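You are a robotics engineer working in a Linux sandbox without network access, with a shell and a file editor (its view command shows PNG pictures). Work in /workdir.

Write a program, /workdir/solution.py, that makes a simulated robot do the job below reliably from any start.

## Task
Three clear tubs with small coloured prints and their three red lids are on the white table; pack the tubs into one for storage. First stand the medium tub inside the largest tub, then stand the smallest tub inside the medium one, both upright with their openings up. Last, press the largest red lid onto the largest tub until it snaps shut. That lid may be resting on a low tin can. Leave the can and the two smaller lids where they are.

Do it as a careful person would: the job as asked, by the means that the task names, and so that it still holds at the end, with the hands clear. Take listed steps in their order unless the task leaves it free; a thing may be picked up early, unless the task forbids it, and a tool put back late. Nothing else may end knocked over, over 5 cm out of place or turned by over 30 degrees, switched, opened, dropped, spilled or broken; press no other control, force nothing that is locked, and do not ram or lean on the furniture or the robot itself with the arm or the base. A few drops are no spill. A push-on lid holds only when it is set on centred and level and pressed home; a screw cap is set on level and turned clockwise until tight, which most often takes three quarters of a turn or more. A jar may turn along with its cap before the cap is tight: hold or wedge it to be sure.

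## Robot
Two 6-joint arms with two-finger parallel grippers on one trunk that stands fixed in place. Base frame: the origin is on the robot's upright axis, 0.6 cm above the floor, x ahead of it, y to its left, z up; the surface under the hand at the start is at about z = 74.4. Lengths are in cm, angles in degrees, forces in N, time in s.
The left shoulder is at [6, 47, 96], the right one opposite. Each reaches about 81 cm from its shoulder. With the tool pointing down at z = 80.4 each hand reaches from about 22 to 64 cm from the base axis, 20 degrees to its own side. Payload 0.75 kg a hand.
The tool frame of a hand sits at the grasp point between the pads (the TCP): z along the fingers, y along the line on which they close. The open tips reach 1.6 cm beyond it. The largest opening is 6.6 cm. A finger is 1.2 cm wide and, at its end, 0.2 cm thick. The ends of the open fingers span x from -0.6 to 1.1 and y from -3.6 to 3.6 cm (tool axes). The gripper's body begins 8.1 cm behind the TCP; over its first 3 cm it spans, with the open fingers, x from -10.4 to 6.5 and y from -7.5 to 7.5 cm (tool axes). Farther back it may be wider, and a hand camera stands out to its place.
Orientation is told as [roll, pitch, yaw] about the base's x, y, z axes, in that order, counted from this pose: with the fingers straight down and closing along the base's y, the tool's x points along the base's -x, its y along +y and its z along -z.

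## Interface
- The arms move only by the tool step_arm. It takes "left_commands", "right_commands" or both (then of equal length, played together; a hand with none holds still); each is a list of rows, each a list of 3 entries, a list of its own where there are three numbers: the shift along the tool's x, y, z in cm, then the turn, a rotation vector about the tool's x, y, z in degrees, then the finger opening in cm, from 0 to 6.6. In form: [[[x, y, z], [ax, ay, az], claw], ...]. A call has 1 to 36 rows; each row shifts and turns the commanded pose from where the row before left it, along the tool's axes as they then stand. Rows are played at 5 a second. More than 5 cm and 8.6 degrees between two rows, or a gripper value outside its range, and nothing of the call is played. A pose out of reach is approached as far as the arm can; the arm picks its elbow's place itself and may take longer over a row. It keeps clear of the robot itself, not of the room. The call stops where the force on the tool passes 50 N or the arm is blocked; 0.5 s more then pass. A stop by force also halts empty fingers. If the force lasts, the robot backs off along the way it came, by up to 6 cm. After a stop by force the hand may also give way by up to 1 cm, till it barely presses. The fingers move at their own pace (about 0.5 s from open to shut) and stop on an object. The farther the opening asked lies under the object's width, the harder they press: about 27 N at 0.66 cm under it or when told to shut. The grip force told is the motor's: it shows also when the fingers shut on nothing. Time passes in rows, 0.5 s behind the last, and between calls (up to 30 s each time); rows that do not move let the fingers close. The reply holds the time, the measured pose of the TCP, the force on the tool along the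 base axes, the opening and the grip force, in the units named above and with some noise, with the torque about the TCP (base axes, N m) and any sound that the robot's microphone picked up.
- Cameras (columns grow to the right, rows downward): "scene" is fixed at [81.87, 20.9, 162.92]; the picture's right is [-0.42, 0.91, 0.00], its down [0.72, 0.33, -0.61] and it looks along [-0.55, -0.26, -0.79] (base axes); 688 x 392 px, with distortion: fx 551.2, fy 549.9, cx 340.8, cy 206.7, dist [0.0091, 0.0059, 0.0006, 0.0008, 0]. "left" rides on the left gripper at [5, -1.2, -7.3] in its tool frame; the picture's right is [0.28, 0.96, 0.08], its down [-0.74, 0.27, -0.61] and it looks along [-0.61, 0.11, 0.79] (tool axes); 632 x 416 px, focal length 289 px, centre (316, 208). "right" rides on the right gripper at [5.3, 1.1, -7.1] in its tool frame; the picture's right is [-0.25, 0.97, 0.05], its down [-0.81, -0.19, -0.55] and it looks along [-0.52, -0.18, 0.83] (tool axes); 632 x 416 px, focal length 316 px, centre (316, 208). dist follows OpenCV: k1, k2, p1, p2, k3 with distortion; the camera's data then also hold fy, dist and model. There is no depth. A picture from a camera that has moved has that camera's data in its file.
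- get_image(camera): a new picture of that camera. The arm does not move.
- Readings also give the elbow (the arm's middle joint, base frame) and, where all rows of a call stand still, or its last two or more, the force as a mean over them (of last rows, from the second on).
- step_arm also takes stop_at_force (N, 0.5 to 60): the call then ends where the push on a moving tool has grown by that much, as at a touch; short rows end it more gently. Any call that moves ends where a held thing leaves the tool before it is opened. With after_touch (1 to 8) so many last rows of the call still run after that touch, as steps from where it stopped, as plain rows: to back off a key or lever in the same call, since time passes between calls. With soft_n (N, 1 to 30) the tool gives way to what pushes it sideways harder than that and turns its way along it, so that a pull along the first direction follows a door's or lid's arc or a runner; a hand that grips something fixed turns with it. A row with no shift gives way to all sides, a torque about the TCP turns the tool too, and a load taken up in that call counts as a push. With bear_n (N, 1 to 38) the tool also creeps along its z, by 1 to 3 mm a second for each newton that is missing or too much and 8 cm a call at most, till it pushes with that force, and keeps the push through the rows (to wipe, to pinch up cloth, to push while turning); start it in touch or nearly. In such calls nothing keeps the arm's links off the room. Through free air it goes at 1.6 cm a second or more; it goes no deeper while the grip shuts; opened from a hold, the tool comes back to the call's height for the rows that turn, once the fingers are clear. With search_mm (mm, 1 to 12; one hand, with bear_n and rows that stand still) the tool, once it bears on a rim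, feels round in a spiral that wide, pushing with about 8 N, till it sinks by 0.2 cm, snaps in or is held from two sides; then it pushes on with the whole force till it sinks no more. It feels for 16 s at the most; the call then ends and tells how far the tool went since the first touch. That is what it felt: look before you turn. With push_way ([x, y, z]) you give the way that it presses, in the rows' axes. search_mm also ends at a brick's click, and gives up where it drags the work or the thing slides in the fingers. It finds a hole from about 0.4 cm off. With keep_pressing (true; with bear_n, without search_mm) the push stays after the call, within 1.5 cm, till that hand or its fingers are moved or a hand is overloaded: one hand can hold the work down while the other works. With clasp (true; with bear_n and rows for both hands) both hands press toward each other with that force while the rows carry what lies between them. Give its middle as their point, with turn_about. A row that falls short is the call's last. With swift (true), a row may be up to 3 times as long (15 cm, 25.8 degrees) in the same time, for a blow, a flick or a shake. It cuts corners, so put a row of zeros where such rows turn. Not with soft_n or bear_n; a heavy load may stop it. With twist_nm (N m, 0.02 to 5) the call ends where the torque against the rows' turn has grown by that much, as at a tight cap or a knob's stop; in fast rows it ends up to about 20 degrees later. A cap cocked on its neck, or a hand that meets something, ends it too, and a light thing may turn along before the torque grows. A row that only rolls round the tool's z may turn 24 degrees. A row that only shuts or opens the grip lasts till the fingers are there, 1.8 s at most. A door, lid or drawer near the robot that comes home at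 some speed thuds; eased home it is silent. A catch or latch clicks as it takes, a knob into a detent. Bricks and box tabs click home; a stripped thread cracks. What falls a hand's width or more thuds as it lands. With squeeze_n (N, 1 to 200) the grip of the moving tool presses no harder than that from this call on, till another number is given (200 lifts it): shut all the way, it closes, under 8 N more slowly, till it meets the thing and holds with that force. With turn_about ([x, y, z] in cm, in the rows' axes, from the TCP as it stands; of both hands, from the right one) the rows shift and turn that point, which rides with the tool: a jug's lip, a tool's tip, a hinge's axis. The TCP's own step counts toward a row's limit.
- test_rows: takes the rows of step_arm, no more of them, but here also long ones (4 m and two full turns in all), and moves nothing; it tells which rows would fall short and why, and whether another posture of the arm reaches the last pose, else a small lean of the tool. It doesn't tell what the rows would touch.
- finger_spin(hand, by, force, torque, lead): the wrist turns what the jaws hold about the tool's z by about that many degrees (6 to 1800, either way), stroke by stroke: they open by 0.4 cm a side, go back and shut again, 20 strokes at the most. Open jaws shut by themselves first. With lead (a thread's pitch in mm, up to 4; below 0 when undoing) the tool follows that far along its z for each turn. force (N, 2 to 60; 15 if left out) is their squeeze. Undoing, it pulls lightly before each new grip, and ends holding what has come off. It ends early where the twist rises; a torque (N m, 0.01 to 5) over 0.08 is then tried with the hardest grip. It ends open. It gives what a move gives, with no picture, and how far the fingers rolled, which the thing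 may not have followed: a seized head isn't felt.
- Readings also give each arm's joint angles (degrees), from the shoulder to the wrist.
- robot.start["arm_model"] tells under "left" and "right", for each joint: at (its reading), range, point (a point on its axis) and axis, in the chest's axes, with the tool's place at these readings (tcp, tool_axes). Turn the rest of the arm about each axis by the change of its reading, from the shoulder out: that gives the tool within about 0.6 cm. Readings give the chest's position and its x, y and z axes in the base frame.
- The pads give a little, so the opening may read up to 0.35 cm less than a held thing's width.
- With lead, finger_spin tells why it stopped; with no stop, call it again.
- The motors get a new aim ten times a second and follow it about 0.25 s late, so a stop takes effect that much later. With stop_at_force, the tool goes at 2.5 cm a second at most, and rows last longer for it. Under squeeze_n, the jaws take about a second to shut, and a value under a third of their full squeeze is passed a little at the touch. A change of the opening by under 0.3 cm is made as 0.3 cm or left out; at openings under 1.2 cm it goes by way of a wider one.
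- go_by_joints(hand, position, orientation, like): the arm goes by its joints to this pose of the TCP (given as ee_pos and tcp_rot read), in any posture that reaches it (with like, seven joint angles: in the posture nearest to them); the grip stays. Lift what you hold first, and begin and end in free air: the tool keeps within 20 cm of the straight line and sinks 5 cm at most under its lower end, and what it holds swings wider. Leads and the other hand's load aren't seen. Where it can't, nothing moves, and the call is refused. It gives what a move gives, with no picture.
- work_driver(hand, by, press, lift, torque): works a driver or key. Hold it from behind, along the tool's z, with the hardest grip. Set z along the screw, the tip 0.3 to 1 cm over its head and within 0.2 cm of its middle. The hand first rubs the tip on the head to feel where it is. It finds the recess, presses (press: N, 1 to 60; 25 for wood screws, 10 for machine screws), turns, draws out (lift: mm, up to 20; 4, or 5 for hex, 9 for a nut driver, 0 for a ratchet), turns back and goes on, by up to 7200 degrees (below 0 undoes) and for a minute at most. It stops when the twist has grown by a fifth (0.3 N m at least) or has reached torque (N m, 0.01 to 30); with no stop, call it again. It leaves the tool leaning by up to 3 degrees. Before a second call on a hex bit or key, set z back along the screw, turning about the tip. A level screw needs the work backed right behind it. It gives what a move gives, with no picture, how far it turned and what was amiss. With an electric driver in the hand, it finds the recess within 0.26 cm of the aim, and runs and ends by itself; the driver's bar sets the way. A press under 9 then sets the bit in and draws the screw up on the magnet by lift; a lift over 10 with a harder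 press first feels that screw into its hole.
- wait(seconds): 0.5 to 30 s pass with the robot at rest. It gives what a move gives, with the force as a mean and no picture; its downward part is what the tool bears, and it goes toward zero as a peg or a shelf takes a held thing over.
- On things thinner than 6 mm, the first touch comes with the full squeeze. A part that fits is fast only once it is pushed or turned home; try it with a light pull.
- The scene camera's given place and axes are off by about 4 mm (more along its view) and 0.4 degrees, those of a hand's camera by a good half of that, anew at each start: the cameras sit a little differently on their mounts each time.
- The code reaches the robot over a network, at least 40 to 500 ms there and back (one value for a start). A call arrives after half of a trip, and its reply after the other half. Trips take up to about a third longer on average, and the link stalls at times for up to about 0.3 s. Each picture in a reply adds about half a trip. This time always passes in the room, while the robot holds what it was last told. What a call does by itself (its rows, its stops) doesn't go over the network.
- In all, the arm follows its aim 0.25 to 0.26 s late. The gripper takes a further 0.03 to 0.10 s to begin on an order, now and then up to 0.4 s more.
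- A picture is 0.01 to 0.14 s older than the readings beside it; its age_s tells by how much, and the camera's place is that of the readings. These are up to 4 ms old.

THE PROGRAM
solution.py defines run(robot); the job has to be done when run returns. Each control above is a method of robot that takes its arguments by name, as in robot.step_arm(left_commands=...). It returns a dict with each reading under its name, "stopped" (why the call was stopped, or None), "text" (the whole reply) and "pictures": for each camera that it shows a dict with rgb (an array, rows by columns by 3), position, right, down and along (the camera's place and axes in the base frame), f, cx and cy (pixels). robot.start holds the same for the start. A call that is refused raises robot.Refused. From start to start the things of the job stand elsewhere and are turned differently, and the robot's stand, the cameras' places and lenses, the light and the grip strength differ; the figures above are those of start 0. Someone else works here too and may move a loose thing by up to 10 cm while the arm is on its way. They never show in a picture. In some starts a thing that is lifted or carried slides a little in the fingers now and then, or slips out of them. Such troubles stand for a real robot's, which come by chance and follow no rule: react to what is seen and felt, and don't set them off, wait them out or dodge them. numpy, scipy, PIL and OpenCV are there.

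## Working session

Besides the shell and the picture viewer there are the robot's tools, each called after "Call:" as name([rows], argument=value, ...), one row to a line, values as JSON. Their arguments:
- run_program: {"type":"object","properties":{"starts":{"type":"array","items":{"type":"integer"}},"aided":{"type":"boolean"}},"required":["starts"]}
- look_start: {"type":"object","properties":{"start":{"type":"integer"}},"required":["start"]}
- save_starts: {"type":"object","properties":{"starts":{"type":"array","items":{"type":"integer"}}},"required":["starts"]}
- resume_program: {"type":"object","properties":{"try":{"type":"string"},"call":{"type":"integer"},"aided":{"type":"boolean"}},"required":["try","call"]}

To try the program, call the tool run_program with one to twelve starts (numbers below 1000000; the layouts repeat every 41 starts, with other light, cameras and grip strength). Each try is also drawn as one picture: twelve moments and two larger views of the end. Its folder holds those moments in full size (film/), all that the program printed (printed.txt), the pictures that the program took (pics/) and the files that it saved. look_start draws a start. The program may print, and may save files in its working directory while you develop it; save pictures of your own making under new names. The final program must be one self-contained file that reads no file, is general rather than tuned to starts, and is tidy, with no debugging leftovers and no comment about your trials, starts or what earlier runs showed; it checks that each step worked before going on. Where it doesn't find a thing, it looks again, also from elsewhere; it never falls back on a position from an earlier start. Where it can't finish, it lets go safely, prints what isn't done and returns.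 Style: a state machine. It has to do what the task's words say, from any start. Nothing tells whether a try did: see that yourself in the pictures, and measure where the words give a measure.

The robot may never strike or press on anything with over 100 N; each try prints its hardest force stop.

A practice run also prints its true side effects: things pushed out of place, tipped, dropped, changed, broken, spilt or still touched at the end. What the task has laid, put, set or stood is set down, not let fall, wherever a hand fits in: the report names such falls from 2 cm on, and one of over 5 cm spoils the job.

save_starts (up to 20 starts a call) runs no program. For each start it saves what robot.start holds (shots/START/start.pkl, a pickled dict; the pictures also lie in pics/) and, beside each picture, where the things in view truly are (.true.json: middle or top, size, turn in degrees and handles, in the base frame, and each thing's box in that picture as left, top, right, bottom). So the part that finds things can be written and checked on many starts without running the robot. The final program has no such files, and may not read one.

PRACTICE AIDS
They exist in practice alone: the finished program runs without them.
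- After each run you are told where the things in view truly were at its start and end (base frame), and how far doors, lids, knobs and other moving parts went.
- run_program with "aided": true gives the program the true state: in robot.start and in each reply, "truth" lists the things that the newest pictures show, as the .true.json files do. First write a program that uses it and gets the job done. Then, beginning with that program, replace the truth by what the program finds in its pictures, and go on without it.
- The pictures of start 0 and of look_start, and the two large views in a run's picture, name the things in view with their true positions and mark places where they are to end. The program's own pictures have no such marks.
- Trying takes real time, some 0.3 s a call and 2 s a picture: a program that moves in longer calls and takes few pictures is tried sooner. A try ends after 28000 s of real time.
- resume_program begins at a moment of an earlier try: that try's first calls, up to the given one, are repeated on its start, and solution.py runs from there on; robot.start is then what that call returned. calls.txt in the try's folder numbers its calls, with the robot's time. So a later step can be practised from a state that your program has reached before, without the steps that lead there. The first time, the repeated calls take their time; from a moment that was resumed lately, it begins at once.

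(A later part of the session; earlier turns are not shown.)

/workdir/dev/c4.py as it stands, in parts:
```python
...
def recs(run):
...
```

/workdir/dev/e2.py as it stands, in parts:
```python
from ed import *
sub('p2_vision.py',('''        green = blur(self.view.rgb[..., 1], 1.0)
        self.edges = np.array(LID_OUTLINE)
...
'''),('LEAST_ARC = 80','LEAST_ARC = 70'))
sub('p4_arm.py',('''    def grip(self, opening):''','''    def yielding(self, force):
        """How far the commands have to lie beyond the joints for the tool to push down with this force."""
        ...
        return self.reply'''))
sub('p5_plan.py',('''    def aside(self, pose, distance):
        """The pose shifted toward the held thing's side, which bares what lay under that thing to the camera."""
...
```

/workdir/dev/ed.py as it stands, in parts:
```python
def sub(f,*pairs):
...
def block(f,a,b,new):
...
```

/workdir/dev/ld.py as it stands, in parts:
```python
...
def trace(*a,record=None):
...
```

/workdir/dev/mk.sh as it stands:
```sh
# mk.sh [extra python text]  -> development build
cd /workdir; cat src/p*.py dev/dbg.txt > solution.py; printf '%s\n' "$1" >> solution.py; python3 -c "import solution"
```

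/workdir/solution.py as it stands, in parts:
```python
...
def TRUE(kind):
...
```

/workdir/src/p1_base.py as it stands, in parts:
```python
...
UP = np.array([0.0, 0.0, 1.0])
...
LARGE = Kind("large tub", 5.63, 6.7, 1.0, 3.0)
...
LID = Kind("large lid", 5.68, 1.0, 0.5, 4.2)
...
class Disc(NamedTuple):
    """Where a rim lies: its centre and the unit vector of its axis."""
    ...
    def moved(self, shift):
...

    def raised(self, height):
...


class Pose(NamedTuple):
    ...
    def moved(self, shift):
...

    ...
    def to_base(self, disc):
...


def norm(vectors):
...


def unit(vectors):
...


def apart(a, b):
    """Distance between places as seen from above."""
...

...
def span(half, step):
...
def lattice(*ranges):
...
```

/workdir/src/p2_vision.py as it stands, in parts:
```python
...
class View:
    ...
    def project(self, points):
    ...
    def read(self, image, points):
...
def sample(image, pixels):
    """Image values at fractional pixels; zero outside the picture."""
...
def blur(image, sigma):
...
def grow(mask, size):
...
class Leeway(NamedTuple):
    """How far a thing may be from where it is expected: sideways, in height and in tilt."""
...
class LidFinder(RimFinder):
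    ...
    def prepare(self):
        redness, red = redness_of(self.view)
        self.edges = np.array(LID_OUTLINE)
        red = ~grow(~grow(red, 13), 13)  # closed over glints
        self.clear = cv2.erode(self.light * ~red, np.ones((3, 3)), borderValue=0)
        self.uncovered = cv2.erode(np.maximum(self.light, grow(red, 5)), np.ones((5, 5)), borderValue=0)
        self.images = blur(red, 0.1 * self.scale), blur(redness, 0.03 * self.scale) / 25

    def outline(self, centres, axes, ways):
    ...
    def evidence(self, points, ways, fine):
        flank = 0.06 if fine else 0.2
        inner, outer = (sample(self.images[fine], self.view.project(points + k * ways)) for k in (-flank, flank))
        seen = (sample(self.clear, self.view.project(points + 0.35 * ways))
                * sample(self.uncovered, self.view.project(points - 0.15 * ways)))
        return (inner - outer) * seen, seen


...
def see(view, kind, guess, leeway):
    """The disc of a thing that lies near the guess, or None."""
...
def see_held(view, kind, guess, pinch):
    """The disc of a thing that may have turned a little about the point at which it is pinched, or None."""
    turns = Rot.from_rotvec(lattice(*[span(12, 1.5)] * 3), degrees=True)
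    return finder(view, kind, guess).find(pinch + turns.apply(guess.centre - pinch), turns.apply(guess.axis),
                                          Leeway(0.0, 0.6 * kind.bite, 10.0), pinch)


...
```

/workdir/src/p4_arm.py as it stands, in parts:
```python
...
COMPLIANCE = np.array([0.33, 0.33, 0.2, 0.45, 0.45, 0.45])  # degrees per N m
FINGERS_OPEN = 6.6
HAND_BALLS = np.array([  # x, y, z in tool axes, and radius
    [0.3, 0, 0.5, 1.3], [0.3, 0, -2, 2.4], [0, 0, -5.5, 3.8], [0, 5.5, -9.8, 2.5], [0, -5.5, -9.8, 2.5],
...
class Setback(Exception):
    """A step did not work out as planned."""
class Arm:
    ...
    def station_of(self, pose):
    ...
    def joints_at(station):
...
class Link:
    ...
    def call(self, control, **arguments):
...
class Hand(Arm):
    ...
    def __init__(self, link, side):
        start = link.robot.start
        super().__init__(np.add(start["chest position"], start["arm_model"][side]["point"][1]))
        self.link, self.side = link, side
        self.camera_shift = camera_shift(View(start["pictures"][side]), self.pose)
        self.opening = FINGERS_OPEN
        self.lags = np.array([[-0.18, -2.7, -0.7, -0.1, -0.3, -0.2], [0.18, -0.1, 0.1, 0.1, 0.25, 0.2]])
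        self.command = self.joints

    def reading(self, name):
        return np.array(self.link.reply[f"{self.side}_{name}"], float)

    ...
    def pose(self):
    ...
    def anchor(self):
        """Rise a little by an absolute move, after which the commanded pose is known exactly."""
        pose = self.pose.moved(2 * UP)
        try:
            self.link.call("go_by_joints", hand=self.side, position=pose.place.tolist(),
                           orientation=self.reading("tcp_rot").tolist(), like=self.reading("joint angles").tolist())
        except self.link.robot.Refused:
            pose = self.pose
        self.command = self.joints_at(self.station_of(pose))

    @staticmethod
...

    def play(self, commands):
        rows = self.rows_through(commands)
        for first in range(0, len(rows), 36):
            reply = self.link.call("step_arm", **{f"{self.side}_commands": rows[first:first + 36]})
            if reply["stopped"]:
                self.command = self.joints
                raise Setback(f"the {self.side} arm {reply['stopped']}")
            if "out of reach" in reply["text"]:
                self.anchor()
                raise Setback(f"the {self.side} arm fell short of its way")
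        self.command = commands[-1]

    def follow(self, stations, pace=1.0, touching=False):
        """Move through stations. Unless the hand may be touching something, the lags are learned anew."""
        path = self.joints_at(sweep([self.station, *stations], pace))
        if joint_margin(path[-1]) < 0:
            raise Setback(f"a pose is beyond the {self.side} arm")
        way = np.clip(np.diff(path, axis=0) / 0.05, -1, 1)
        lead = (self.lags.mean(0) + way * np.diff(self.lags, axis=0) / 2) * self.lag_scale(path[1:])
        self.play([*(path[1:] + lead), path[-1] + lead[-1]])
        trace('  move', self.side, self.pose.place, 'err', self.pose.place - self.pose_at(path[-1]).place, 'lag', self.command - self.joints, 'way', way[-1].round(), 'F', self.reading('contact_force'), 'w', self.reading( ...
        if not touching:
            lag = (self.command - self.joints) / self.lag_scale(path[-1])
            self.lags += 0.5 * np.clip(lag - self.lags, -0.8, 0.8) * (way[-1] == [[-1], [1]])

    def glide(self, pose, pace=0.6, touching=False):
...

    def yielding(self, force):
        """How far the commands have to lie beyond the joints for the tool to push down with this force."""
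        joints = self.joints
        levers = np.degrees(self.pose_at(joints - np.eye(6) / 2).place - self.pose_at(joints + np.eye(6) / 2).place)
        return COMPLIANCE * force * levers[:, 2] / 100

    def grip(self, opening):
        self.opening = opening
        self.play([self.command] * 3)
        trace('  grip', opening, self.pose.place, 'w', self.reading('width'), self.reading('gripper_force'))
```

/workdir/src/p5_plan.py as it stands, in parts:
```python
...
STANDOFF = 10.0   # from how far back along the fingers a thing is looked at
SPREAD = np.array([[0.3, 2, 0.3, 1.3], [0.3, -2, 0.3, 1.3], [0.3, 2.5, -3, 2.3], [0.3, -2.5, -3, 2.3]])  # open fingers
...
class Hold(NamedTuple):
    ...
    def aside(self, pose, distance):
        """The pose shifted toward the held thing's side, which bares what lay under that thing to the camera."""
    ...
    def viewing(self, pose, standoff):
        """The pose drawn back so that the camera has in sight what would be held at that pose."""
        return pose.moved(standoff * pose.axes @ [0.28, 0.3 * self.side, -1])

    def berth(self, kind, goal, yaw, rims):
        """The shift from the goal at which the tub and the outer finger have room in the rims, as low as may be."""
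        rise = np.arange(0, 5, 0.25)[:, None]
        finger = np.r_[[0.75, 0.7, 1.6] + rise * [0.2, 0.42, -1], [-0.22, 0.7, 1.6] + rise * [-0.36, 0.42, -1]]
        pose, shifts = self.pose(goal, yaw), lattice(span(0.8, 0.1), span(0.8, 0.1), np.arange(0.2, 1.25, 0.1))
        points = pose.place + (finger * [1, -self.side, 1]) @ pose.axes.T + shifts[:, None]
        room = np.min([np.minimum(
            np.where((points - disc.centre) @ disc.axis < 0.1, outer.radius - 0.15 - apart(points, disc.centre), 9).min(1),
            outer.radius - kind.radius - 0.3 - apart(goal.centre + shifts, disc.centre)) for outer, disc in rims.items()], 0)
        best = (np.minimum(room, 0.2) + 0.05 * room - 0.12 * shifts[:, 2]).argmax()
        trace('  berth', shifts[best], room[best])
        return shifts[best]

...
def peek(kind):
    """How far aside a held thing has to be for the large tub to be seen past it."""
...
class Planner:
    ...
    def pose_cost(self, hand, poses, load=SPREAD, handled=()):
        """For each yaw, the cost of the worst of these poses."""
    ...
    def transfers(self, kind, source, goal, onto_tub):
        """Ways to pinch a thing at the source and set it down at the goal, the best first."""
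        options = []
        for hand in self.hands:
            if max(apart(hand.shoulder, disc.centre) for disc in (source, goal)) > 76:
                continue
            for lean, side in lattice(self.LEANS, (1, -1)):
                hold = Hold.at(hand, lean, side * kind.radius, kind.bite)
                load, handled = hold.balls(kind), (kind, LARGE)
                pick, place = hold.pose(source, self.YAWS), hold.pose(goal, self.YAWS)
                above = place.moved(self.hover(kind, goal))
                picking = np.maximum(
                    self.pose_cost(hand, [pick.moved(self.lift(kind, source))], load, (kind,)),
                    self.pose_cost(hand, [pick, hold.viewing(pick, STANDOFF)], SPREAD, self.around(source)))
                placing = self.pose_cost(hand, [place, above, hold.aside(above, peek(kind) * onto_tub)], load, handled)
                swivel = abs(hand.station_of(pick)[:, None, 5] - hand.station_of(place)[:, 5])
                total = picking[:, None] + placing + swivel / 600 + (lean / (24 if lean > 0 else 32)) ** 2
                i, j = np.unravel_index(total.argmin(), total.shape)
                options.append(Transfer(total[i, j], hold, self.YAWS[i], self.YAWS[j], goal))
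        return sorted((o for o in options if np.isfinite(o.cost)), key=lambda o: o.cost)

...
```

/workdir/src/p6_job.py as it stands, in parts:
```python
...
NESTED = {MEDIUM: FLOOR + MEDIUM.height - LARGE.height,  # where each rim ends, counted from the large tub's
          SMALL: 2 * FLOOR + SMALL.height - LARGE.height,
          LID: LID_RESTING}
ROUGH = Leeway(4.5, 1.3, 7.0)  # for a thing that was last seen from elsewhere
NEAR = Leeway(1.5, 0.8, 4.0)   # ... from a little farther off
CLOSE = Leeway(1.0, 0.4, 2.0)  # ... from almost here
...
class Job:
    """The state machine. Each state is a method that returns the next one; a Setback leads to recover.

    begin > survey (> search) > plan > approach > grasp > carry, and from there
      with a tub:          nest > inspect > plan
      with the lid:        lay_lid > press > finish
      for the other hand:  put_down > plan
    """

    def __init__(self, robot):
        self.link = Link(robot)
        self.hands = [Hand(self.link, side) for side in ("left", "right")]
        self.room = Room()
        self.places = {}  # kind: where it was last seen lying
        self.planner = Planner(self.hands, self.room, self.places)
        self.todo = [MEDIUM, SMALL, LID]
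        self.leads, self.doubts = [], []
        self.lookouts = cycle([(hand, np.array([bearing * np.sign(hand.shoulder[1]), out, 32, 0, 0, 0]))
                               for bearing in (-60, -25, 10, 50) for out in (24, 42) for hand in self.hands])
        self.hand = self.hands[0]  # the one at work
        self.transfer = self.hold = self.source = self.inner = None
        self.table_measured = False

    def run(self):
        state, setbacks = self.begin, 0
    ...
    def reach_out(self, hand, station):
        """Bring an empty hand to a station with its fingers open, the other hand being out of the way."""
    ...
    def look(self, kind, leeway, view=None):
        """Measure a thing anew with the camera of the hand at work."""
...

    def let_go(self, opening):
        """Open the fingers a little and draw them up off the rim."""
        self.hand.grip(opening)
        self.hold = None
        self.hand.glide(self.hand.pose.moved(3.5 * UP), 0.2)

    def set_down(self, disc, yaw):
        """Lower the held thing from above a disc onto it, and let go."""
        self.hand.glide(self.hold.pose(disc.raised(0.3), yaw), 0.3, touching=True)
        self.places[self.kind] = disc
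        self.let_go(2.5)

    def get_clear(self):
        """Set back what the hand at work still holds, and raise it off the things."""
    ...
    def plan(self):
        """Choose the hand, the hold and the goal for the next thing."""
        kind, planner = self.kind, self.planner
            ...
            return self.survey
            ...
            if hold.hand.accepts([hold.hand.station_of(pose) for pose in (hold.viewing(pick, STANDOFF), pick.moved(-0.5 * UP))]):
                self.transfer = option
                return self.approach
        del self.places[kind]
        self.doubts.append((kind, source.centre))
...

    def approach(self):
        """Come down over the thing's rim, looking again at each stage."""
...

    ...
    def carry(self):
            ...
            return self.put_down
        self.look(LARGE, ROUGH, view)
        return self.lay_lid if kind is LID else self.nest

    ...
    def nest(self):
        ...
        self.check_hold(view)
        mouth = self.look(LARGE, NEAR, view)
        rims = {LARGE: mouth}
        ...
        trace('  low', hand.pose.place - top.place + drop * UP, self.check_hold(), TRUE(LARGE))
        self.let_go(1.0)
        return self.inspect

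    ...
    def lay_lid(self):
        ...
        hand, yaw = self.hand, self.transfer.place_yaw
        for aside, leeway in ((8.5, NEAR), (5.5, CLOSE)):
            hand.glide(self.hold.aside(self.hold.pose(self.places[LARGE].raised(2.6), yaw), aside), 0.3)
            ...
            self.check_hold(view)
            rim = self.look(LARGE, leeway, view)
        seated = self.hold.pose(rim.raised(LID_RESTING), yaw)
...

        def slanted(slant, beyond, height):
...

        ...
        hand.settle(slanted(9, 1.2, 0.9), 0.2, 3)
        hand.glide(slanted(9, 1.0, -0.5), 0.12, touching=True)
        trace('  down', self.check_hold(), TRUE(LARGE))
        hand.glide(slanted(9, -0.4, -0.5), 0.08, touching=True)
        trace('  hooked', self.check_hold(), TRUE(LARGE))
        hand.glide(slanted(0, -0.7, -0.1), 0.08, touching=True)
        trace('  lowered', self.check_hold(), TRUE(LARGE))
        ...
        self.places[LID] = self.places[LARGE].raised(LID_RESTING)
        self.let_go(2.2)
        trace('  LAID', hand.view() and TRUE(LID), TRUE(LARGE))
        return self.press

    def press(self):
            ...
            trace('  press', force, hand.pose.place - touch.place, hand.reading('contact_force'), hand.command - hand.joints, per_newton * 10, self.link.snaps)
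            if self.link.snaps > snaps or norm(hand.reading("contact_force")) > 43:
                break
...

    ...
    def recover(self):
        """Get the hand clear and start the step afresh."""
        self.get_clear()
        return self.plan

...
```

```bash
cd /workdir/dev; cat > e3.py <<'EOF'
from ed import *
sub('p2_vision.py',('''        self.uncovered = cv2.erode(np.maximum(self.light, grow(red, 5)), np.ones((5, 5)), borderValue=0)
        self.images = blur(red, 0.1 * self.scale), blur(redness, 0.03 * self.scale) / 25
''','''        self.reddish = grow(red, int(0.5 * self.scale) + 1).astype(np.float32)
        green = self.view.rgb[..., 1]
        self.images = (blur(self.reddish * (1 - self.clear), 0.1 * self.scale),
                       blur(redness - green, 0.03 * self.scale) / (0.25 * np.percentile(green, 88)))
'''),('sample(self.uncovered, self.view.project(points - 0.15 * ways))','sample(self.reddish, self.view.project(points - 0.3 * ways))'),
('''    turns = Rot.from_rotvec(lattice(*[span(12, 1.5)] * 3), degrees=True)
''','''    leeway = Leeway(0.0, 0.5 * kind.bite, 4.0 if kind is LID else 8.0)
    tilts = span(1.5 * leeway.tilt, 1.5)
    turns = Rot.from_rotvec(lattice(tilts, tilts, span(12, 1.0)), degrees=True)
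'''),('''turns.apply(guess.axis),
                                          Leeway(0.0, 0.6 * kind.bite, 10.0), pinch)''','turns.apply(guess.axis), leeway, pinch)'))
sub('p4_arm.py',('''        self.command = self.joints

    def reading''','''        self.command = self.joints
        self.anchored = False  # whether the command is known exactly

    def reading'''),
('''        self.command = self.joints_at(self.station_of(pose))
''','''        self.command, self.anchored = self.joints_at(self.station_of(pose)), True
'''),('''rows[first:first + 36]})
            if reply["stopped"]:
                self.command = self.joints
''','''rows[first:first + 36]})
            if reply["stopped"]:
                self.command, self.anchored = self.joints, False
'''),('self.link.call("step_arm", **{','self.link.call("step_arm", **options, **{'),('def play(self, commands):','def play(self, commands, **options):'),
('self.play([self.command] * 3)','self.play([self.command] * 3, squeeze_n=SQUEEZE)'),('FINGERS_OPEN = 6.6\n','FINGERS_OPEN, SQUEEZE = 6.6, 18.0\n'),
('if not touching:','if self.anchored and not touching:'),
('''    def yielding(''','''    def wriggle(self):
        """Roll to and fro about the fingers."""
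        self.play([self.command + [0, 0, 0, 0, 0, roll] for roll in (6, -1, -7, 0, 7, 0, -6, 0)])

    def yielding('''))
sub('p5_plan.py',('[0.28, 0.3 * self.side, -1]','[0.4, 0.08 * self.disc.centre[1], -1]'),
('''                placing = self.pose_cost(hand, [place, above, hold.aside(above, peek(kind) * onto_tub)], load, handled)
''','''                placing = np.maximum(
                    self.pose_cost(hand, [place, above, hold.aside(above, peek(kind) * onto_tub)], load, handled),
                    self.pose_cost(hand, [hold.viewing(place, STANDOFF * onto_tub)], SPREAD, handled))
'''))
sub('p6_job.py',('> plan > approach','> plan (> scout) > approach'),
('''                self.transfer = option
                return self.approach
''','''                self.transfer = option
                return self.scout if option.goal is goal else self.approach
'''),('''    def approach(self):''','''    def scout(self):
        """Measure the large tub with the empty hand from the posture in which the load will hide most of it."""
        hold, goal, yaw = self.transfer.hold, self.transfer.goal, self.transfer.place_yaw
        self.reach_out(hold.hand, hold.hand.station_of(hold.viewing(hold.pose(goal, yaw), STANDOFF)))
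        rim = self.look(LARGE, ROUGH)
        if apart(rim.centre, goal.centre) > 2.5:
            return self.plan
        self.hand.glide(hold.viewing(hold.pose(rim.raised(2), yaw), 5))
        self.transfer = self.transfer._replace(goal=self.look(LARGE, NEAR).raised(NESTED[self.kind]))
        return self.approach

    def approach(self):'''),
('self.look(LARGE, ROUGH, view)','self.look(LARGE, Leeway(2.0, 0.6, 2.0), view)'),
('mouth = self.look(LARGE, NEAR, view)','mouth = self.look(LARGE, CLOSE, view)'),
('''        for aside, leeway in ((8.5, NEAR), (5.5, CLOSE)):''','''        for aside in (8.0, 5.5):'''),('rim = self.look(LARGE, leeway, view)','rim = self.look(LARGE, Leeway(0.8, 0.3, 1.0), view)'),
('''        hand = self.hand
        if self.hold and''','''        hand = self.hand
        for each in self.hands:
            if not each.anchored:
                each.anchor()
        if self.hold and'''),
('''        for hand in self.hands:
            hand.anchor()
        return self.survey''','''        self.get_clear()
        return self.survey'''),
('slanted(9, 1.0, -0.5)','slanted(9, 1.0, -0.3)'),('slanted(9, -0.4, -0.5)','slanted(9, -0.4, -0.3)'),('slanted(0, -0.7, -0.1)','slanted(5, -0.5, -0.35)'),
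('''        self.let_go(2.2)
''','''        self.let_go(1.8, self.places[LID])
'''),('self.let_go(1.0)','self.let_go(1.0, mouth.raised(NESTED[kind]))'),('self.let_go(2.5)','self.let_go(2.0, disc)'),
('norm(hand.reading("contact_force")) > 43','hand.reading("contact_force")[2] > 42'))
block('p6_job.py','    def let_go(','    def set_down(','''    def let_go(self, opening, rest):
        """Open the fingers a little and draw them up off the rim, seeing that the thing stays where it is to rest."""
        hand, kind, held, low = self.hand, self.kind, self.hold.disc, self.hand.pose
        hand.grip(opening)
        self.hold = None
        for _ in range(4):
            hand.glide(low.moved(3 * UP), 0.2)
            view = hand.view()
            stays = see(view, kind, rest, Leeway(1.2, 0.5, 5.0))
            trace('  stays', stays and stays.centre - rest.centre, 'follows', see(view, kind, hand.pose.to_base(held), Leeway(0.8, 0.7, 10.0)) is not None, TRUE(kind))
            if stays or not see(view, kind, hand.pose.to_base(held), Leeway(0.8, 0.7, 10.0)):
                return
            hand.glide(low.moved(0.5 * UP), 0.2, touching=True)
            hand.wriggle()
        raise Setback(f"the {kind.name} clings to a finger")

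''')
sub('p5_plan.py',('np.arange(0.2, 1.25, 0.1)','np.arange(0.5, 1.25, 0.1)'))
sub('p6_job.py',('disc.raised(0.3), yaw','disc.raised(0.5), yaw'))
EOF
python3 e3.py; cat > c5.py <<'EOF'
from c4 import *
import ld
# redo held-lid fits
for run in sys.argv[1:]:
    R,V=recs(run);print(run)
    for r in R:
        if r[0]=='see' and r[2]=='large lid' and r[5] is not None:
            S=[]
            ld.trace=lambda *a,record=None: S.append(record[1]) if record else 0
            g=Disc(*r[3]);d=see_held(V[r[1]],LID,g,r[5]);y=unit(g.centre-r[5]);A=np.c_[np.cross(y,g.axis),y,g.axis]
            f=lambda d:'None' if d is None else f'{(d[0]-g.centre)@A} {np.degrees(d[1]@A)[:2].round(1)}'
            print(' ',r[1],f(d),'%.2f'%S[-1],'| old',f(r[6]))
EOF
python3 c5.py 014_start1 014_start5 014_start3 014_start10
```

```text
014_start1
  27 [ 0.22 -0.08 -0.02] [-0.  -0.4] 0.99 | old [ 0.21 -0.07 -0.03] [-0.1 -0.5]
  28 [ 0.44 -0.14  0.44] [ 0.7 -4.5] 0.87 | old [ 0.4  -0.16  0.58] [-1.3 -6.1]
  29 [ 0.43 -0.12  0.45] [ 0.7 -4.5] 0.87 | old [ 0.4  -0.15  0.59] [-1.2 -6.1]
  30 [ 0.46 -0.17  0.45] [ 0.7 -4.6] 0.87 | old [ 0.44 -0.21  0.59] [-1.1 -6.2]
  31 [ 0.48 -0.18  0.62] [ 3.3 -5.8] 0.60 | old [ 0.41 -0.24  0.97] [ -0.7 -10.1]
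  32 [ 0.47 -0.14  0.59] [ 3.4 -5.4] 0.61 | old [ 0.42 -0.22  1.01] [ -0.7 -10.5]
  33 [ 0.47 -0.15  0.57] [ 3.6 -4.8] 0.51 | old [ 0.48 -0.26  1.07] [  1.  -11.3]
014_start5
  38 [-0.36  0.04  0.07] [-0.5 -0.2] 0.93 | old [-0.28 -0.01  0.07] [ 0.3 -0.4]
  39 [-0.41  0.02  0.06] [ 0.6 -0.3] 1.00 | old [-0.38  0.03  0.09] [ 1.6 -0.6]
  40 [-0.38 -0.02  0.04] [ 0.4 -0.2] 1.00 | old [-0.36 -0.01  0.02] [ 1.3 -0. ]
  41 [-0.39 -0.01  0.07] [ 0.6 -0.3] 0.87 | old [-0.38 -0.02  0.13] [ 0.5 -1. ]
  42 [-0.38  0.    0.12] [ 1.2 -0.5] 0.86 | old [-0.37  0.01  0.12] [ 2.2 -0.7]
  43 [-0.37 -0.01  0.13] [ 1.4 -0.5] 0.87 | old [-0.35 -0.01  0.18] [ 2.4 -1.2]
  44 [-0.37  0.03  0.11] [ 1.3 -0.5] 0.89 | old [-0.35  0.04  0.15] [ 2.2 -0.9]
014_start3
  34 [ 0.07 -0.04 -0.07] [-0.8  0.3] 0.99 | old [ 0.08 -0.04 -0.07] [-0.9  0.3]
  35 [ 0.05 -0.04 -0.08] [-0.4  0.2] 0.98 | old [ 0.07 -0.03 -0.07] [-0.5  0.2]
  36 [ 0.08 -0.05 -0.07] [-0.8  0.2] 0.99 | old [ 0.1  -0.04 -0.06] [-1.   0.1]
  37 [ 0.07 -0.05 -0.06] [-0.9  0.1] 0.99 | old [ 0.09 -0.04 -0.06] [-0.9  0.1]
  38 [ 0.08 -0.04  0.02] [-1.  -0.7] 0.97 | old [ 0.09 -0.03  0.02] [-1.  -0.7]
  39 [ 0.09 -0.08  0.16] [-0.7 -2. ] 0.97 | old [ 0.09 -0.08  0.16] [-0.9 -2.2]
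  40 [ 0.04 -0.08  0.17] [-0.6 -2.1] 0.97 | old [ 0.04 -0.09  0.17] [-0.7 -2.3]
014_start10
  27 [-0.41 -0.01 -0.07] [-0.6  0.5] 0.65 | old [-0.33 -0.07  0.23] [-1.3 -2.5]
  28 [-0.37 -0.04  0.  ] [-0.5 -0.1] 0.60 | old [-0.38 -0.07  0.08] [-1.8 -1.1]
  29 [-0.36 -0.04 -0.  ] [-1.  -0.2] 0.68 | old [-0.33 -0.07  0.22] [-1.9 -2.5]
  30 [-0.37 -0.05  0.01] [-0.6 -0.3] 0.60 | old [-0.34 -0.1   0.23] [-1.5 -2.6]
  31 [-0.59 -0.13  0.07] [ 1.7 -0.3] 0.55 | old [-0.51 -0.11  0.15] [ 4.5 -0.9]
  32 [-0.57 -0.12  0.07] [ 1.7 -0.2] 0.52 | old [-0.46 -0.1   0.19] [ 5.7 -1.2]
  33 None 0.42 | old None
```

```bash
cd /workdir; sh dev/mk.sh 'PATIENCE=4'; cat > dev/sm.py <<'EOF'
import sys,glob,re,ast
# one-line-ish summaries of runs
for d in sorted(glob.glob(f'/workdir/runs/{sys.argv[1]}*'),key=lambda d:(d.split('_')[0],int(d.split('start')[1]))):
    L=open(d+'/trace.txt').read().split('\n');o=[];n=0;last=''
    tr=lambda l:[(ast.literal_eval(a),float(b),int(c)) for a,b,c in re.findall(r'true (\[.*?\]) ([\d.]+) tilt (\d+)',l)]
    for l in L:
        w=l.split()
        if not w: continue
        if w[0]=='view': n=int(w[1])
        elif w[0]=='option': last=f'{w[1][0]}{w[3]}({float(w[2]):.1f})'
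        elif l.startswith('STATE approach'): o.append('|'+last)
        elif l.startswith(('STATE search','STATE put_down','STATE nudge','STATE right')): o.append(w[1])
        elif w[0]=='SETBACK': o.append(f'!!{n}:'+' '.join(w[1:]).replace('the ','').split(';')[0][:75]+'!!')
        elif w[0] in('LAID','NUDGED'):
            t=tr(l)
            if len(t)==2: o.append(f'{w[0]}@{n}({t[0][0][0]-t[1][0][0]:.1f},{t[0][0][1]-t[1][0][1]:.1f},{t[0][1]-t[1][1]:.1f},t{t[0][2]})')
        elif w[0]=='press': f=w[1]
        elif w[0]=='AFTER': o.append(f'F{f}:snap{w[-1]}')
        elif w[0]=='stays' and ('None' in l or 'follows True' in l): o.append(f'stays@{n}:'+str('None' not in l)[0]+str('follows True' in l)[0])
        elif 'heard' in l and 'snap' not in l: o.append(f'{n}:'+l.split('heard:')[1][:12])
        elif w[0]=='Traceback': o.append('CRASH '+L[-3])
    print(d.split('/')[-1],' '.join(o),'=>',open(d+'/printed.txt').read().strip().split('\n')[-1][:8])
EOF
```

```text
(no output)
```

Call:
run_program(starts=[0,2,3,5,10,12,7,8], aided=true)

```text
start 0: the program ran to its end; ended at 241 s after 154 calls; force stops 0; side effects: none; picture: runs/019_start0/film.png
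truly, at the start (base frame, cm): medium printed tub middle [53.4, -27.1, 77.1], turned -178.0 degrees; tub large top [52.1, -9.4, 74.6], turned 138.0 degrees; small printed tub middle [35.5, -19.8, 76.5], turned -49.0 degrees; tub medium top [53.4, -27.1, 74.6], turned -178.0 degrees; large printed tub middle [52.1, -9.4, 77.7], turned 138.0 degrees; large lid middle [40.4, 25.3, 78.3], turned -70.0 degrees; small lid middle [67.0, -14.1, 74.8], turned -123.0 degrees; porridge oats box middle [61.4, -49.8, 85.6], turned -40.0 degrees; medium lid middle [69.3, -33.7, 74.8], turned -102.0 degrees
truly, at the end (base frame, cm): medium printed tub middle [51.6, -9.1, 77.4], turned 179.0 degrees; large printed tub middle [51.8, -9.2, 77.7], turned 138.0 degrees; porridge oats box middle [61.4, -49.8, 85.6], turned -40.0 degrees; kitchen scale middle [30.5, 69.0, 75.2], turned -85.0 degrees; can of tuna middle [40.4, 25.3, 76.2], turned -70.0 degrees
truly, parts that move: kitchen scale tare button slides from 0 (shut) to 2 (open) mm: -0 at the start, -0 to -0 on the way, -0 at the end
approach: the medium tub is not seen where it was
Done: the tubs are nested and the lid is snapped on.

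start 2: the program ran to its end; ended at 397 s after 222 calls; force stops 1, the hardest at 50 N; side effects: none; picture: runs/019_start2/film.png
truly, at the start (base frame, cm): medium printed tub middle [58.2, -21.9, 77.8], turned 113.0 degrees; tub large top [55.3, 1.8, 75.3], turned -117.0 degrees; small printed tub middle [43.0, -11.1, 77.2], turned 163.0 degrees; tub medium top [58.2, -21.9, 75.3], turned 113.0 degrees; large printed tub middle [55.3, 1.8, 78.4], turned -117.0 degrees; large lid middle [53.0, 21.8, 79.0], turned -42.0 degrees; can of tuna middle [53.0, 21.8, 76.9], turned -42.0 degrees
truly, at the end (base frame, cm): medium printed tub middle [55.6, 1.8, 78.1], turned 91.0 degrees; large printed tub middle [55.2, 1.8, 78.4], turned -118.0 degrees; kitchen scale tare button middle [30.5, 45.2, 76.9], slid to -0.0 (shut 0.0, open 0.2); kitchen scale middle [34.8, 54.5, 75.9], turned -57.0 degrees
truly, parts that move: kitchen scale tare button slides from 0 (shut) to 2 (open) mm: -0 at the start, -0 to -0 on the way, -0 at the end; washing-up liquid pump slides from 0 (shut) to 13 (open) mm: -0 at the start, -0 to -0 on the way, -0 at the end
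press: the left arm stopped in row 2 (left hand): the force on the tool passed its limit at 50 N (the readings are from after the stop); the commanded pose is now the measured one
scout: the large tub is not seen where it was
search: the large tub is nowhere to be seen
search: the large tub is nowhere to be seen
Not done: the large lid is not snapped on

start 3: the program ran to its end; ended at 153 s after 116 calls; force stops 0; side effects: none; picture: runs/019_start3/film.png
truly, at the start (base frame, cm): medium printed tub middle [44.9, -3.7, 76.8], turned 106.0 degrees; tub large top [41.2, 16.0, 74.3], turned 72.0 degrees; small printed tub middle [24.6, -9.4, 76.2], turned -6.0 degrees; tub medium top [44.9, -3.7, 74.3], turned 106.0 degrees; large printed tub middle [41.2, 16.0, 77.4], turned 72.0 degrees; large lid middle [39.6, 32.8, 78.0], turned -114.0 degrees; can of tuna middle [39.6, 32.8, 75.9], turned -114.0 degrees; small lid middle [57.5, 3.6, 74.5], turned -140.0 degrees; medium lid middle [60.3, -12.6, 74.5], turned -122.0 degrees
truly, at the end (base frame, cm): medium printed tub middle [41.1, 16.3, 77.1], turned 118.0 degrees; large printed tub middle [41.2, 16.7, 77.4], turned 72.0 degrees; can of tuna middle [39.6, 32.8, 75.9], turned -114.0 degrees; kitchen scale tare button middle [22.9, 62.4, 75.9], slid to -0.0 (shut 0.0, open 0.2); kitchen scale middle [28.9, 70.7, 74.9], turned -69.0 degrees; large lid middle [41.2, 16.7, 80.6], turned -131.0 degrees
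truly, parts that move: kitchen scale tare button slides from 0 (shut) to 2 (open) mm: -0 at the start, -0 to -0 on the way, -0 at the end
Done: the tubs are nested and the lid is snapped on.

start 5: the program ran to its end; ended at 306 s after 201 calls; force stops 0; side effects: none; picture: runs/019_start5/film.png
truly, at the start (base frame, cm): medium printed tub middle [16.3, -66.5, 78.6], turned 100.0 degrees; tub large top [50.7, -51.4, 76.1], turned 43.0 degrees; small printed tub middle [27.5, -34.4, 78.0], turned 103.0 degrees; tub medium top [16.3, -66.5, 76.1], turned 100.0 degrees; large printed tub middle [50.7, -51.4, 79.2], turned 43.0 degrees; porridge oats box middle [-9.8, -77.3, 86.5], turned -124.0 degrees; washing-up liquid pump middle [34.5, -62.0, 93.7], slid to -0.0 (shut 0.0, open 1.3); large lid middle [52.6, -22.6, 79.7], turned -121.0 degrees; medium lid middle [34.2, -79.9, 76.2], turned -120.0 degrees; washing-up liquid middle [35.5, -61.4, 83.1], turned -58.0 degrees; kitchen scale tare button middle [61.5, 14.8, 77.7], slid to -0.0 (shut 0.0, open 0.2)
truly, at the end (base frame, cm): medium printed tub middle [50.6, -50.8, 78.9], turned 175.0 degrees; large printed tub middle [50.3, -51.1, 79.2], turned 43.0 degrees; washing-up liquid pump middle [34.5, -62.0, 93.7], slid to -0.0 (shut 0.0, open 1.3); washing-up liquid middle [35.5, -61.4, 83.1], turned -58.0 degrees; large lid middle [50.3, -51.1, 82.3], turned 146.0 degrees; small lid middle [49.0, -68.6, 76.2], turned -114.0 degrees; can of tuna middle [52.6, -22.6, 77.7], turned -121.0 degrees
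truly, parts that move: washing-up liquid pump slides from 0 (shut) to 13 (open) mm: -0 at the start, -0 to -0 on the way, -0 at the end; kitchen scale tare button slides from 0 (shut) to 2 (open) mm: -0 at the start, -0 to -0 on the way, -0 at the end
grasp: the right arm stopped in row 6 (right hand): the held thing left the tool; the commanded pose is now the measured one
carry: the large tub is not seen where it was
lay_lid: the large tub is not seen where it was
Done: the tubs are nested and the lid is snapped on.

start 10: the program ran to its end; ended at 217 s after 118 calls; force stops 0; side effects: none; picture: runs/019_start10/film.png
truly, at the start (base frame, cm): medium printed tub middle [47.4, -16.1, 77.4], turned 112.0 degrees; tub large top [44.8, -2.1, 74.9], turned -22.0 degrees; small printed tub middle [24.3, 10.6, 76.8], turned -106.0 degrees; tub medium top [47.4, -16.1, 74.9], turned 112.0 degrees; large printed tub middle [44.8, -2.1, 78.0], turned -22.0 degrees; large lid middle [40.1, 18.7, 78.6], turned -88.0 degrees; can of tuna middle [40.1, 18.7, 76.5], turned -88.0 degrees; medium lid middle [61.6, -15.4, 75.1], turned -72.0 degrees; small lid middle [63.2, 2.6, 75.1], turned -37.0 degrees; porridge oats box middle [62.1, -35.4, 85.0], turned 36.0 degrees; kitchen roll middle [73.7, -5.4, 86.1], turned -32.0 degrees
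truly, at the end (base frame, cm): large printed tub middle [44.9, -1.8, 78.0], turned -22.0 degrees; kitchen scale tare button middle [34.9, 58.3, 76.5], slid to -0.0 (shut 0.0, open 0.2); kitchen scale middle [41.6, 66.0, 75.5], turned -73.0 degrees; porridge oats box middle [62.1, -35.4, 85.0], turned 36.0 degrees; can of tuna middle [40.3, 18.6, 76.5], turned -89.0 degrees
truly, parts that move: kitchen scale tare button slides from 0 (shut) to 2 (open) mm: -0 at the start, -0 to -0 on the way, -0 at the end
Done: the tubs are nested and the lid is snapped on.

start 12: the program ran to its end; ended at 198 s after 137 calls; force stops 0; side effects: none; picture: runs/019_start12/film.png
truly, at the start (base frame, cm): medium printed tub middle [54.7, -23.2, 77.9], turned -121.0 degrees; tub large top [61.1, 13.5, 75.4], turned 61.0 degrees; small printed tub middle [39.8, 5.0, 77.3], turned 44.0 degrees; tub medium top [54.7, -23.2, 75.4], turned -121.0 degrees; large printed tub middle [61.1, 13.5, 78.5], turned 61.0 degrees; porridge oats box middle [64.2, -55.0, 85.4], turned -76.0 degrees; large lid middle [39.1, 25.1, 79.1], turned -98.0 degrees
truly, at the end (base frame, cm): medium printed tub middle [60.7, 13.2, 78.2], turned -13.0 degrees; large printed tub middle [61.0, 13.6, 78.5], turned 62.0 degrees; kitchen scale middle [28.6, 63.8, 76.0], turned -110.0 degrees; can of tuna middle [39.1, 25.1, 77.0], turned -98.0 degrees; porridge oats box middle [64.2, -55.0, 85.4], turned -76.0 degrees
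Done: the tubs are nested and the lid is snapped on.

start 7: the program ran to its end; ended at 174 s after 89 calls; force stops 0; side effects: none; picture: runs/019_start7/film.png
truly, at the start (base frame, cm): medium printed tub middle [18.6, -109.4, 78.6], turned -149.0 degrees; tub large top [47.5, -84.0, 76.1], turned 2.0 degrees; small printed tub middle [11.2, -92.6, 78.0], turned 59.0 degrees; tub medium top [18.6, -109.4, 76.1], turned -149.0 degrees; large printed tub middle [47.5, -84.0, 79.2], turned 2.0 degrees; washing-up liquid pump middle [43.5, -61.3, 93.7], slid to -0.0 (shut 0.0, open 1.3); washing-up liquid middle [43.2, -60.1, 83.2], turned 17.0 degrees
truly, at the end (base frame, cm): medium printed tub middle [47.7, -83.5, 78.9], turned -77.0 degrees; tub large top [47.4, -83.5, 76.1], turned 1.0 degrees; small printed tub middle [-2.8, -90.3, 78.0], turned 50.0 degrees; tub medium top [47.7, -83.5, 76.4], turned -77.0 degrees; large printed tub middle [47.4, -83.5, 79.2], turned 1.0 degrees; washing-up liquid pump middle [43.5, -61.3, 93.7], slid to -0.0 (shut 0.0, open 1.3); washing-up liquid middle [43.2, -60.1, 83.2], turned 17.0 degrees; funnel middle [60.4, -55.6, 82.1], turned -122.0 degrees
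truly, parts that move: washing-up liquid pump slides from 0 (shut) to 13 (open) mm: -0 at the start, -0 to -0 on the way, -0 at the end
scout: the large tub is not seen where it was
grasp: the right arm stopped in row 8 (right hand): the held thing left the tool; the commanded pose is now the measured one
grasp: the right arm stopped in row 8 (right hand): the held thing left the tool; the commanded pose is now the measured one
approach: the small tub is not seen where it was
Not done: the small tub is not in the medium one; the large lid is not snapped on

start 8: the program ran to its end; ended at 228 s after 132 calls; force stops 0; side effects: none; picture: runs/019_start8/film.png
truly, at the start (base frame, cm): medium printed tub middle [34.6, -11.1, 78.6], turned -108.0 degrees; tub large top [34.6, 4.7, 76.1], turned -83.0 degrees; small printed tub middle [21.8, -11.8, 78.0], turned 96.0 degrees; tub medium top [34.6, -11.1, 76.1], turned -108.0 degrees; large printed tub middle [34.6, 4.7, 79.2], turned -83.0 degrees; washing-up liquid pump middle [56.5, -41.6, 93.7], slid to -0.0 (shut 0.0, open 1.3); porridge oats box middle [47.1, -57.0, 85.8], turned -71.0 degrees; large lid middle [47.9, 29.6, 79.7], turned -130.0 degrees; washing-up liquid middle [57.3, -40.7, 83.1], turned -43.0 degrees; can of tuna middle [47.9, 29.6, 77.7], turned -130.0 degrees; small lid middle [52.0, -0.9, 76.2], turned -142.0 degrees; medium lid middle [54.7, -20.5, 76.2], turned -130.0 degrees
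truly, at the end (base frame, cm): medium printed tub middle [34.5, 4.1, 78.9], turned -60.0 degrees; small printed tub middle [34.2, 4.7, 78.6], turned 11.0 degrees; tub medium top [34.5, 4.1, 76.4], turned -60.0 degrees; large printed tub middle [34.1, 4.4, 79.2], turned -83.0 degrees; porridge oats box middle [47.1, -57.0, 85.8], turned -71.0 degrees; washing-up liquid pump middle [56.5, -41.6, 93.7], slid to -0.0 (shut 0.0, open 1.3); kitchen scale tare button middle [25.8, 63.6, 77.7], slid to -0.0 (shut 0.0, open 0.2); washing-up liquid middle [57.3, -40.7, 83.1], turned -43.0 degrees; kitchen scale middle [34.4, 69.1, 76.7], turned -90.0 degrees; can of tuna middle [47.8, 29.2, 77.7], turned -130.0 degrees
truly, parts that move: washing-up liquid pump slides from 0 (shut) to 13 (open) mm: -0 at the start, -0 to -0 on the way, -0 at the end; kitchen scale tare button slides from 0 (shut) to 2 (open) mm: -0 at the start, -0 to -0 on the way, -0 at the end
approach: the medium tub is not seen where it was
Done: the tubs are nested and the lid is snapped on.
```

```bash
cd /workdir; python3 dev/sm.py 019
```

```text
019_start0 |r10(0.3) !!8:approach medium tub is not seen where it was!! |r18(0.6) |r10(0.5) |l0(3.7) put_down stays@41:TT |r10(0.6) stays@54:TT LAID@55(-0.1,0.1,0.8,t0) F26:snap1 => Done: th
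019_start2 |r-37(2.0) |r-37(2.3) stays@28:TT |l-31(1.7) stays@42:TT LAID@43(-0.2,0.2,1.0,t2) !!44:press left arm stopped in row 2 (left hand): force on tool passed its limit!! !!45:scout large tub is not seen where it was!! search !!62:search large tub is nowhere to be seen!! search !!79:search large tub is nowhere to be seen!! => Not done
019_start3 |l18(0.7) |l0(0.6) |l0(0.0) stays@42:TT LAID@43(-0.2,-0.1,0.9,t3) F18:snap1 => Done: th
019_start5 |r0(0.6) !!8:grasp right arm stopped in row 6 (right hand): held thing left tool!! |r0(0.3) |r0(0.4) |r0(0.4) !!42:carry large tub is not seen where it was!! stays@44:TT |r0(0.5) !!54:lay_lid large tub is not seen where it was!! stays@56:TT |r10(1.0) LAID@71(0.0,0.0,0.7,t0) F18:snap1 => Done: th
019_start7 !!4:scout large tub is not seen where it was!! |r18(0.8) |r10(0.2) !!23:grasp right arm stopped in row 8 (right hand): held thing left tool!! |r10(0.2) !!29:grasp right arm stopped in row 8 (right hand): held thing left tool!! search |r-25(2.1) !!34:approach small tub is not seen where it was!! => Not done
019_start8 |r10(0.2) !!7:approach medium tub is not seen where it was!! |r10(0.3) |r10(0.8) stays@33:TT |l0(0.0) LAID@48(0.1,0.2,0.9,t3) F22:snap1 => Done: th
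019_start10 |r10(0.3) |r10(0.9) |l18(0.8) LAID@43(0.2,0.0,0.9,t3) F18:snap1 => Done: th
019_start12 |r10(4.8) put_down |l25(1.3) |l-25(1.2) stays@34:TT |l25(1.3) LAID@49(0.1,0.1,0.9,t1) F22:snap1 => Done: th
```

```bash
cd /workdir; for s in 5 7; do grep -B9 -A0 "SETBACK grasp" runs/019_start$s/trace.txt | grep -v "cand\|found" | cut -c1-170; done; grep -A12 "SETBACK grasp" runs/019_start[57]/trace.txt | grep lead; for s in 0 2 3 5 8 10 12; do echo == $s; grep -B100 "  LAID" runs/019_start$s/trace.txt | grep -E "  held|  down|  hooked|  lowered|LAID|saw large tub" | tail -9 | sed -E 's/  held \(\(\[[^]]*\]\), /H/' | tr -d '\n' | sed 's/ None//g; s/true//g; s/  */ /g; s/H/\nH/g' ; echo; done
```

```text
  move right [ 15.53 -71.03  84.64] err [0.07 0.03 0.05] lag [-0.38  0.16 -0.02 -0.25  0.01 -0.3 ] way [-1.  1.  1. -1. -1. -1.] F [ 1.7 -1.2  7.2] w 2.99 j4 138
  view 8
  saw medium tub [ 15.56 -66.17  81.4 ] [3.53 0.47] | true [16.3, -66.5] 81.3 tilt 0
STATE grasp 35.7
  move right [ 15.48 -70.8   82.09] err [-0.    0.02 -0.01] lag [-0.46 -0.12  0.22  0.26 -0.43 -0.39] way [-1.  1.  1.  1. -1. -1.] F [ 1.6 -0.7  7.5] w 2.99 j4 139
  grip 0.0 [ 15.46 -70.84  82.02] w 0.31 16.9
  TEXT stopped in row 6 (right hand): the held thing left the tool; the commanded pose is now the measured one
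SETBACK grasp the right arm stopped in row 6 (right hand): the held thing left the tool; the commanded pose is now the measured one
  move right [  7.81 -92.01  83.3 ] err [ 0.01 -0.16  0.11] lag [-0.13 -0.38 -0.46  0.04 -0.09 -0.26] way [-1.  1. -1. -1. -1. -1.] F [ 0.6 14.   1.7] w 3.1 j4 102
  view 23
  saw small tub [ 11.43 -92.8   80.13] [-3.16 -0.78] | true [11.2, -92.6] 80.1 tilt 0
STATE grasp 90.6
  move right [  7.88 -91.97  80.81] err [0.09 0.09 0.11] lag [-0.15 -0.18  0.09  0.17 -0.38 -0.11] way [-1.  1.  1.  1. -1. -1.] F [ 1.7 -1.8  4.6] w 3.1 j4 103
  grip 0.0 [  7.81 -91.95  80.67] w 0.32 16.0
  TEXT stopped in row 8 (right hand): the held thing left the tool; the commanded pose is now the measured one
SETBACK grasp the right arm stopped in row 8 (right hand): the held thing left the tool; the commanded pose is now the measured one
--
  move right [  0.25 -89.93  83.09] err [ 0.07  0.05 -0.02] lag [-0.12 -0.18 -0.73  0.09 -0.43 -0.06] way [-1.  1. -1.  1. -1. -1.] F [ 2.1 13.1  3.7] w 3.06 j4 106
  view 29
  saw small tub [  3.59 -91.55  80.13] [-3.13 -0.59] | true [3.4, -91.3] 80.1 tilt 0
STATE grasp 125.6
  move right [  0.08 -90.32  80.77] err [-0.06 -0.11  0.06] lag [ 0.09 -0.12 -0.07 -0.1  -0.05  0.15] way [ 0.  1.  1. -1. -1.  1.] F [-1.5 -1.9  5.8] w 3.06 j4 106
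  grip 0.0 [  0.05 -90.33  80.7 ] w 0.32 16.1
  TEXT stopped in row 8 (right hand): the held thing left the tool; the commanded pose is now the measured one
SETBACK grasp the right arm stopped in row 8 (right hand): the held thing left the tool; the commanded pose is now the measured one
runs/019_start5/trace.txt-  lead medium tub [ 15.2 -70.   80.5] 1.48 | true [16.4, -69.1] 81.3 tilt 0
runs/019_start7/trace.txt-  lead small tub [  2.2 -91.   79.3] 1.29 | true [3.4, -91.3] 80.1 tilt 0
runs/019_start7/trace.txt-  lead small tub [ 51.2 -92.4  79.3] 0.97 | true [-2.8, -90.3] 80.1 tilt 0
== 0

H([-0.05, 0.01, 0.01])) | [54.6, -14.2] 83.7 tilt 1 saw large tub [51.96 -9.29 81.21] [-0.25 -0.76] | [52.1, -9.4] 81.0 tilt 0
H([ 0.05, -0.03, -0.01])) | [52.5, -10.4] 82.7 tilt 8 down | [52.1, -9.4] 81.0 tilt 0
H([-0.11, 0.96, 0.03])) | [51.9, -9.3] 82.5 tilt 7 hooked | [51.9, -9.2] 81.0 tilt 0
H([ 0.22, 0.57, -0.04])) | [51.8, -9.1] 82.2 tilt 3 lowered | [51.9, -9.2] 81.0 tilt 0 LAID | [51.8, -9.1] 81.8 tilt 0 | [51.9, -9.2] 81.0 tilt 0
== 2

H([0.5 , 0.76, 0.31])) | [60.1, 4.9] 84.2 tilt 1 saw large tub [55.2 1.64 82.1 ] [-1.37 0.41] | [55.3, 1.8] 81.7 tilt 0
H([0.74, 1.85, 0.49])) | [56.1, 2.5] 83.1 tilt 7 down | [55.3, 1.8] 81.7 tilt 0
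H([0.74, 2.84, 0.54])) | [55.2, 2.0] 83.3 tilt 5 hooked | [55.2, 1.8] 81.7 tilt 0
H([-1.26, 1.33, -0.72])) | [55.0, 2.1] 82.8 tilt 3 lowered | [55.2, 1.8] 81.7 tilt 0 LAID | [55.0, 2.0] 82.7 tilt 2 | [55.2, 1.8] 81.7 tilt 0
== 3

H([-0.29, -0.13, 0. ])) | [37.4, 12.0] 83.8 tilt 1 saw large tub [41.29 15.99 80.8 ] [-1.29 -1.4 ] | [41.2, 16.0] 80.7 tilt 0
H([-0.36, 0.08, 0. ])) | [40.3, 15.3] 82.2 tilt 9 down | [41.2, 16.0] 80.7 tilt 0
H([-0.35, 0.46, 0. ])) | [41.1, 16.4] 82.2 tilt 8 hooked | [41.5, 16.5] 80.7 tilt 0
H([-0.37, 0.41, 0. ])) | [41.3, 16.4] 82.1 tilt 4 lowered | [41.5, 16.6] 80.7 tilt 0 LAID | [41.3, 16.5] 81.6 tilt 3 | [41.5, 16.6] 80.7 tilt 0
== 5

H([-0.34, -0.26, 0.06])) | [54.3, -56.0] 85.2 tilt 2 saw large tub [ 50.95 -51.66 83.07] [1.11 1.97] | [50.9, -51.4] 82.5 tilt 0
H([-0.46, -0.04, 0.08])) | [51.5, -52.5] 84.1 tilt 11 down | [50.9, -51.4] 82.5 tilt 0
H([-1. , 0.1 , 0.18])) | [50.7, -51.4] 84.3 tilt 10 hooked | [50.7, -51.2] 82.5 tilt 0
H([-0.78, 0.12, 0.14])) | [50.5, -51.2] 83.8 tilt 6 lowered | [50.5, -51.2] 82.5 tilt 0 LAID | [50.5, -51.2] 83.2 tilt 0 | [50.5, -51.2] 82.5 tilt 0
== 8

H([0.23, 0.1 , 0. ])) | [38.9, 7.7] 85.0 tilt 1 saw large tub [34.34 2.86 82.74] [-2.23 0.19] | [34.8, 4.1] 82.5 tilt 0
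H([ 0.13, -0.02, 0. ])) | [35.5, 5.0] 83.9 tilt 8 down | [34.8, 4.1] 82.5 tilt 0
H([ 0.28, -0.29, 0. ])) | [34.4, 4.2] 84.2 tilt 7 hooked | [34.5, 4.0] 82.5 tilt 0
H([ 0.35, -0.28, 0. ])) | [34.3, 4.3] 83.6 tilt 1 lowered | [34.2, 4.1] 82.5 tilt 0 LAID | [34.3, 4.3] 83.4 tilt 3 | [34.2, 4.1] 82.5 tilt 0
== 10

H([-0.47, 0.23, 0.15])) | [40.5, -5.7] 84.2 tilt 3 saw large tub [44.31 -3.29 82.18] [-2.02 1.98] | [44.8, -2.0] 81.3 tilt 0
H([-0.34, 0.18, 0.11])) | [43.9, -2.8] 83.1 tilt 7 down | [44.8, -2.0] 81.3 tilt 0
H([-0.92, -0.15, 0.31])) | [45.0, -2.0] 83.2 tilt 7 hooked | [44.8, -2.0] 81.3 tilt 0
H([-0.97, -0.06, 0.32])) | [45.0, -2.0] 82.7 tilt 2 lowered | [44.8, -2.0] 81.3 tilt 0 LAID | [45.0, -2.0] 82.2 tilt 3 | [44.8, -2.0] 81.3 tilt 0
== 12

H([-0.47, 0.14, 0.22])) | [57.7, 8.4] 84.3 tilt 2 saw large tub [60.77 12.76 82.53] [-0.83 0.07] | [61.0, 13.5] 81.8 tilt 0
H([-0.85, 0.65, 0.41])) | [60.3, 12.5] 83.4 tilt 7 down | [61.0, 13.5] 81.8 tilt 0
H([-0.99, 0.67, 0.48])) | [61.1, 13.4] 84.0 tilt 6 hooked | [61.0, 13.5] 81.8 tilt 0
H([-1.01, 0.58, 0.49])) | [61.1, 13.6] 83.3 tilt 2 lowered | [61.0, 13.5] 81.8 tilt 0 LAID | [61.1, 13.6] 82.7 tilt 1 | [61.0, 13.5] 81.8 tilt 0
```

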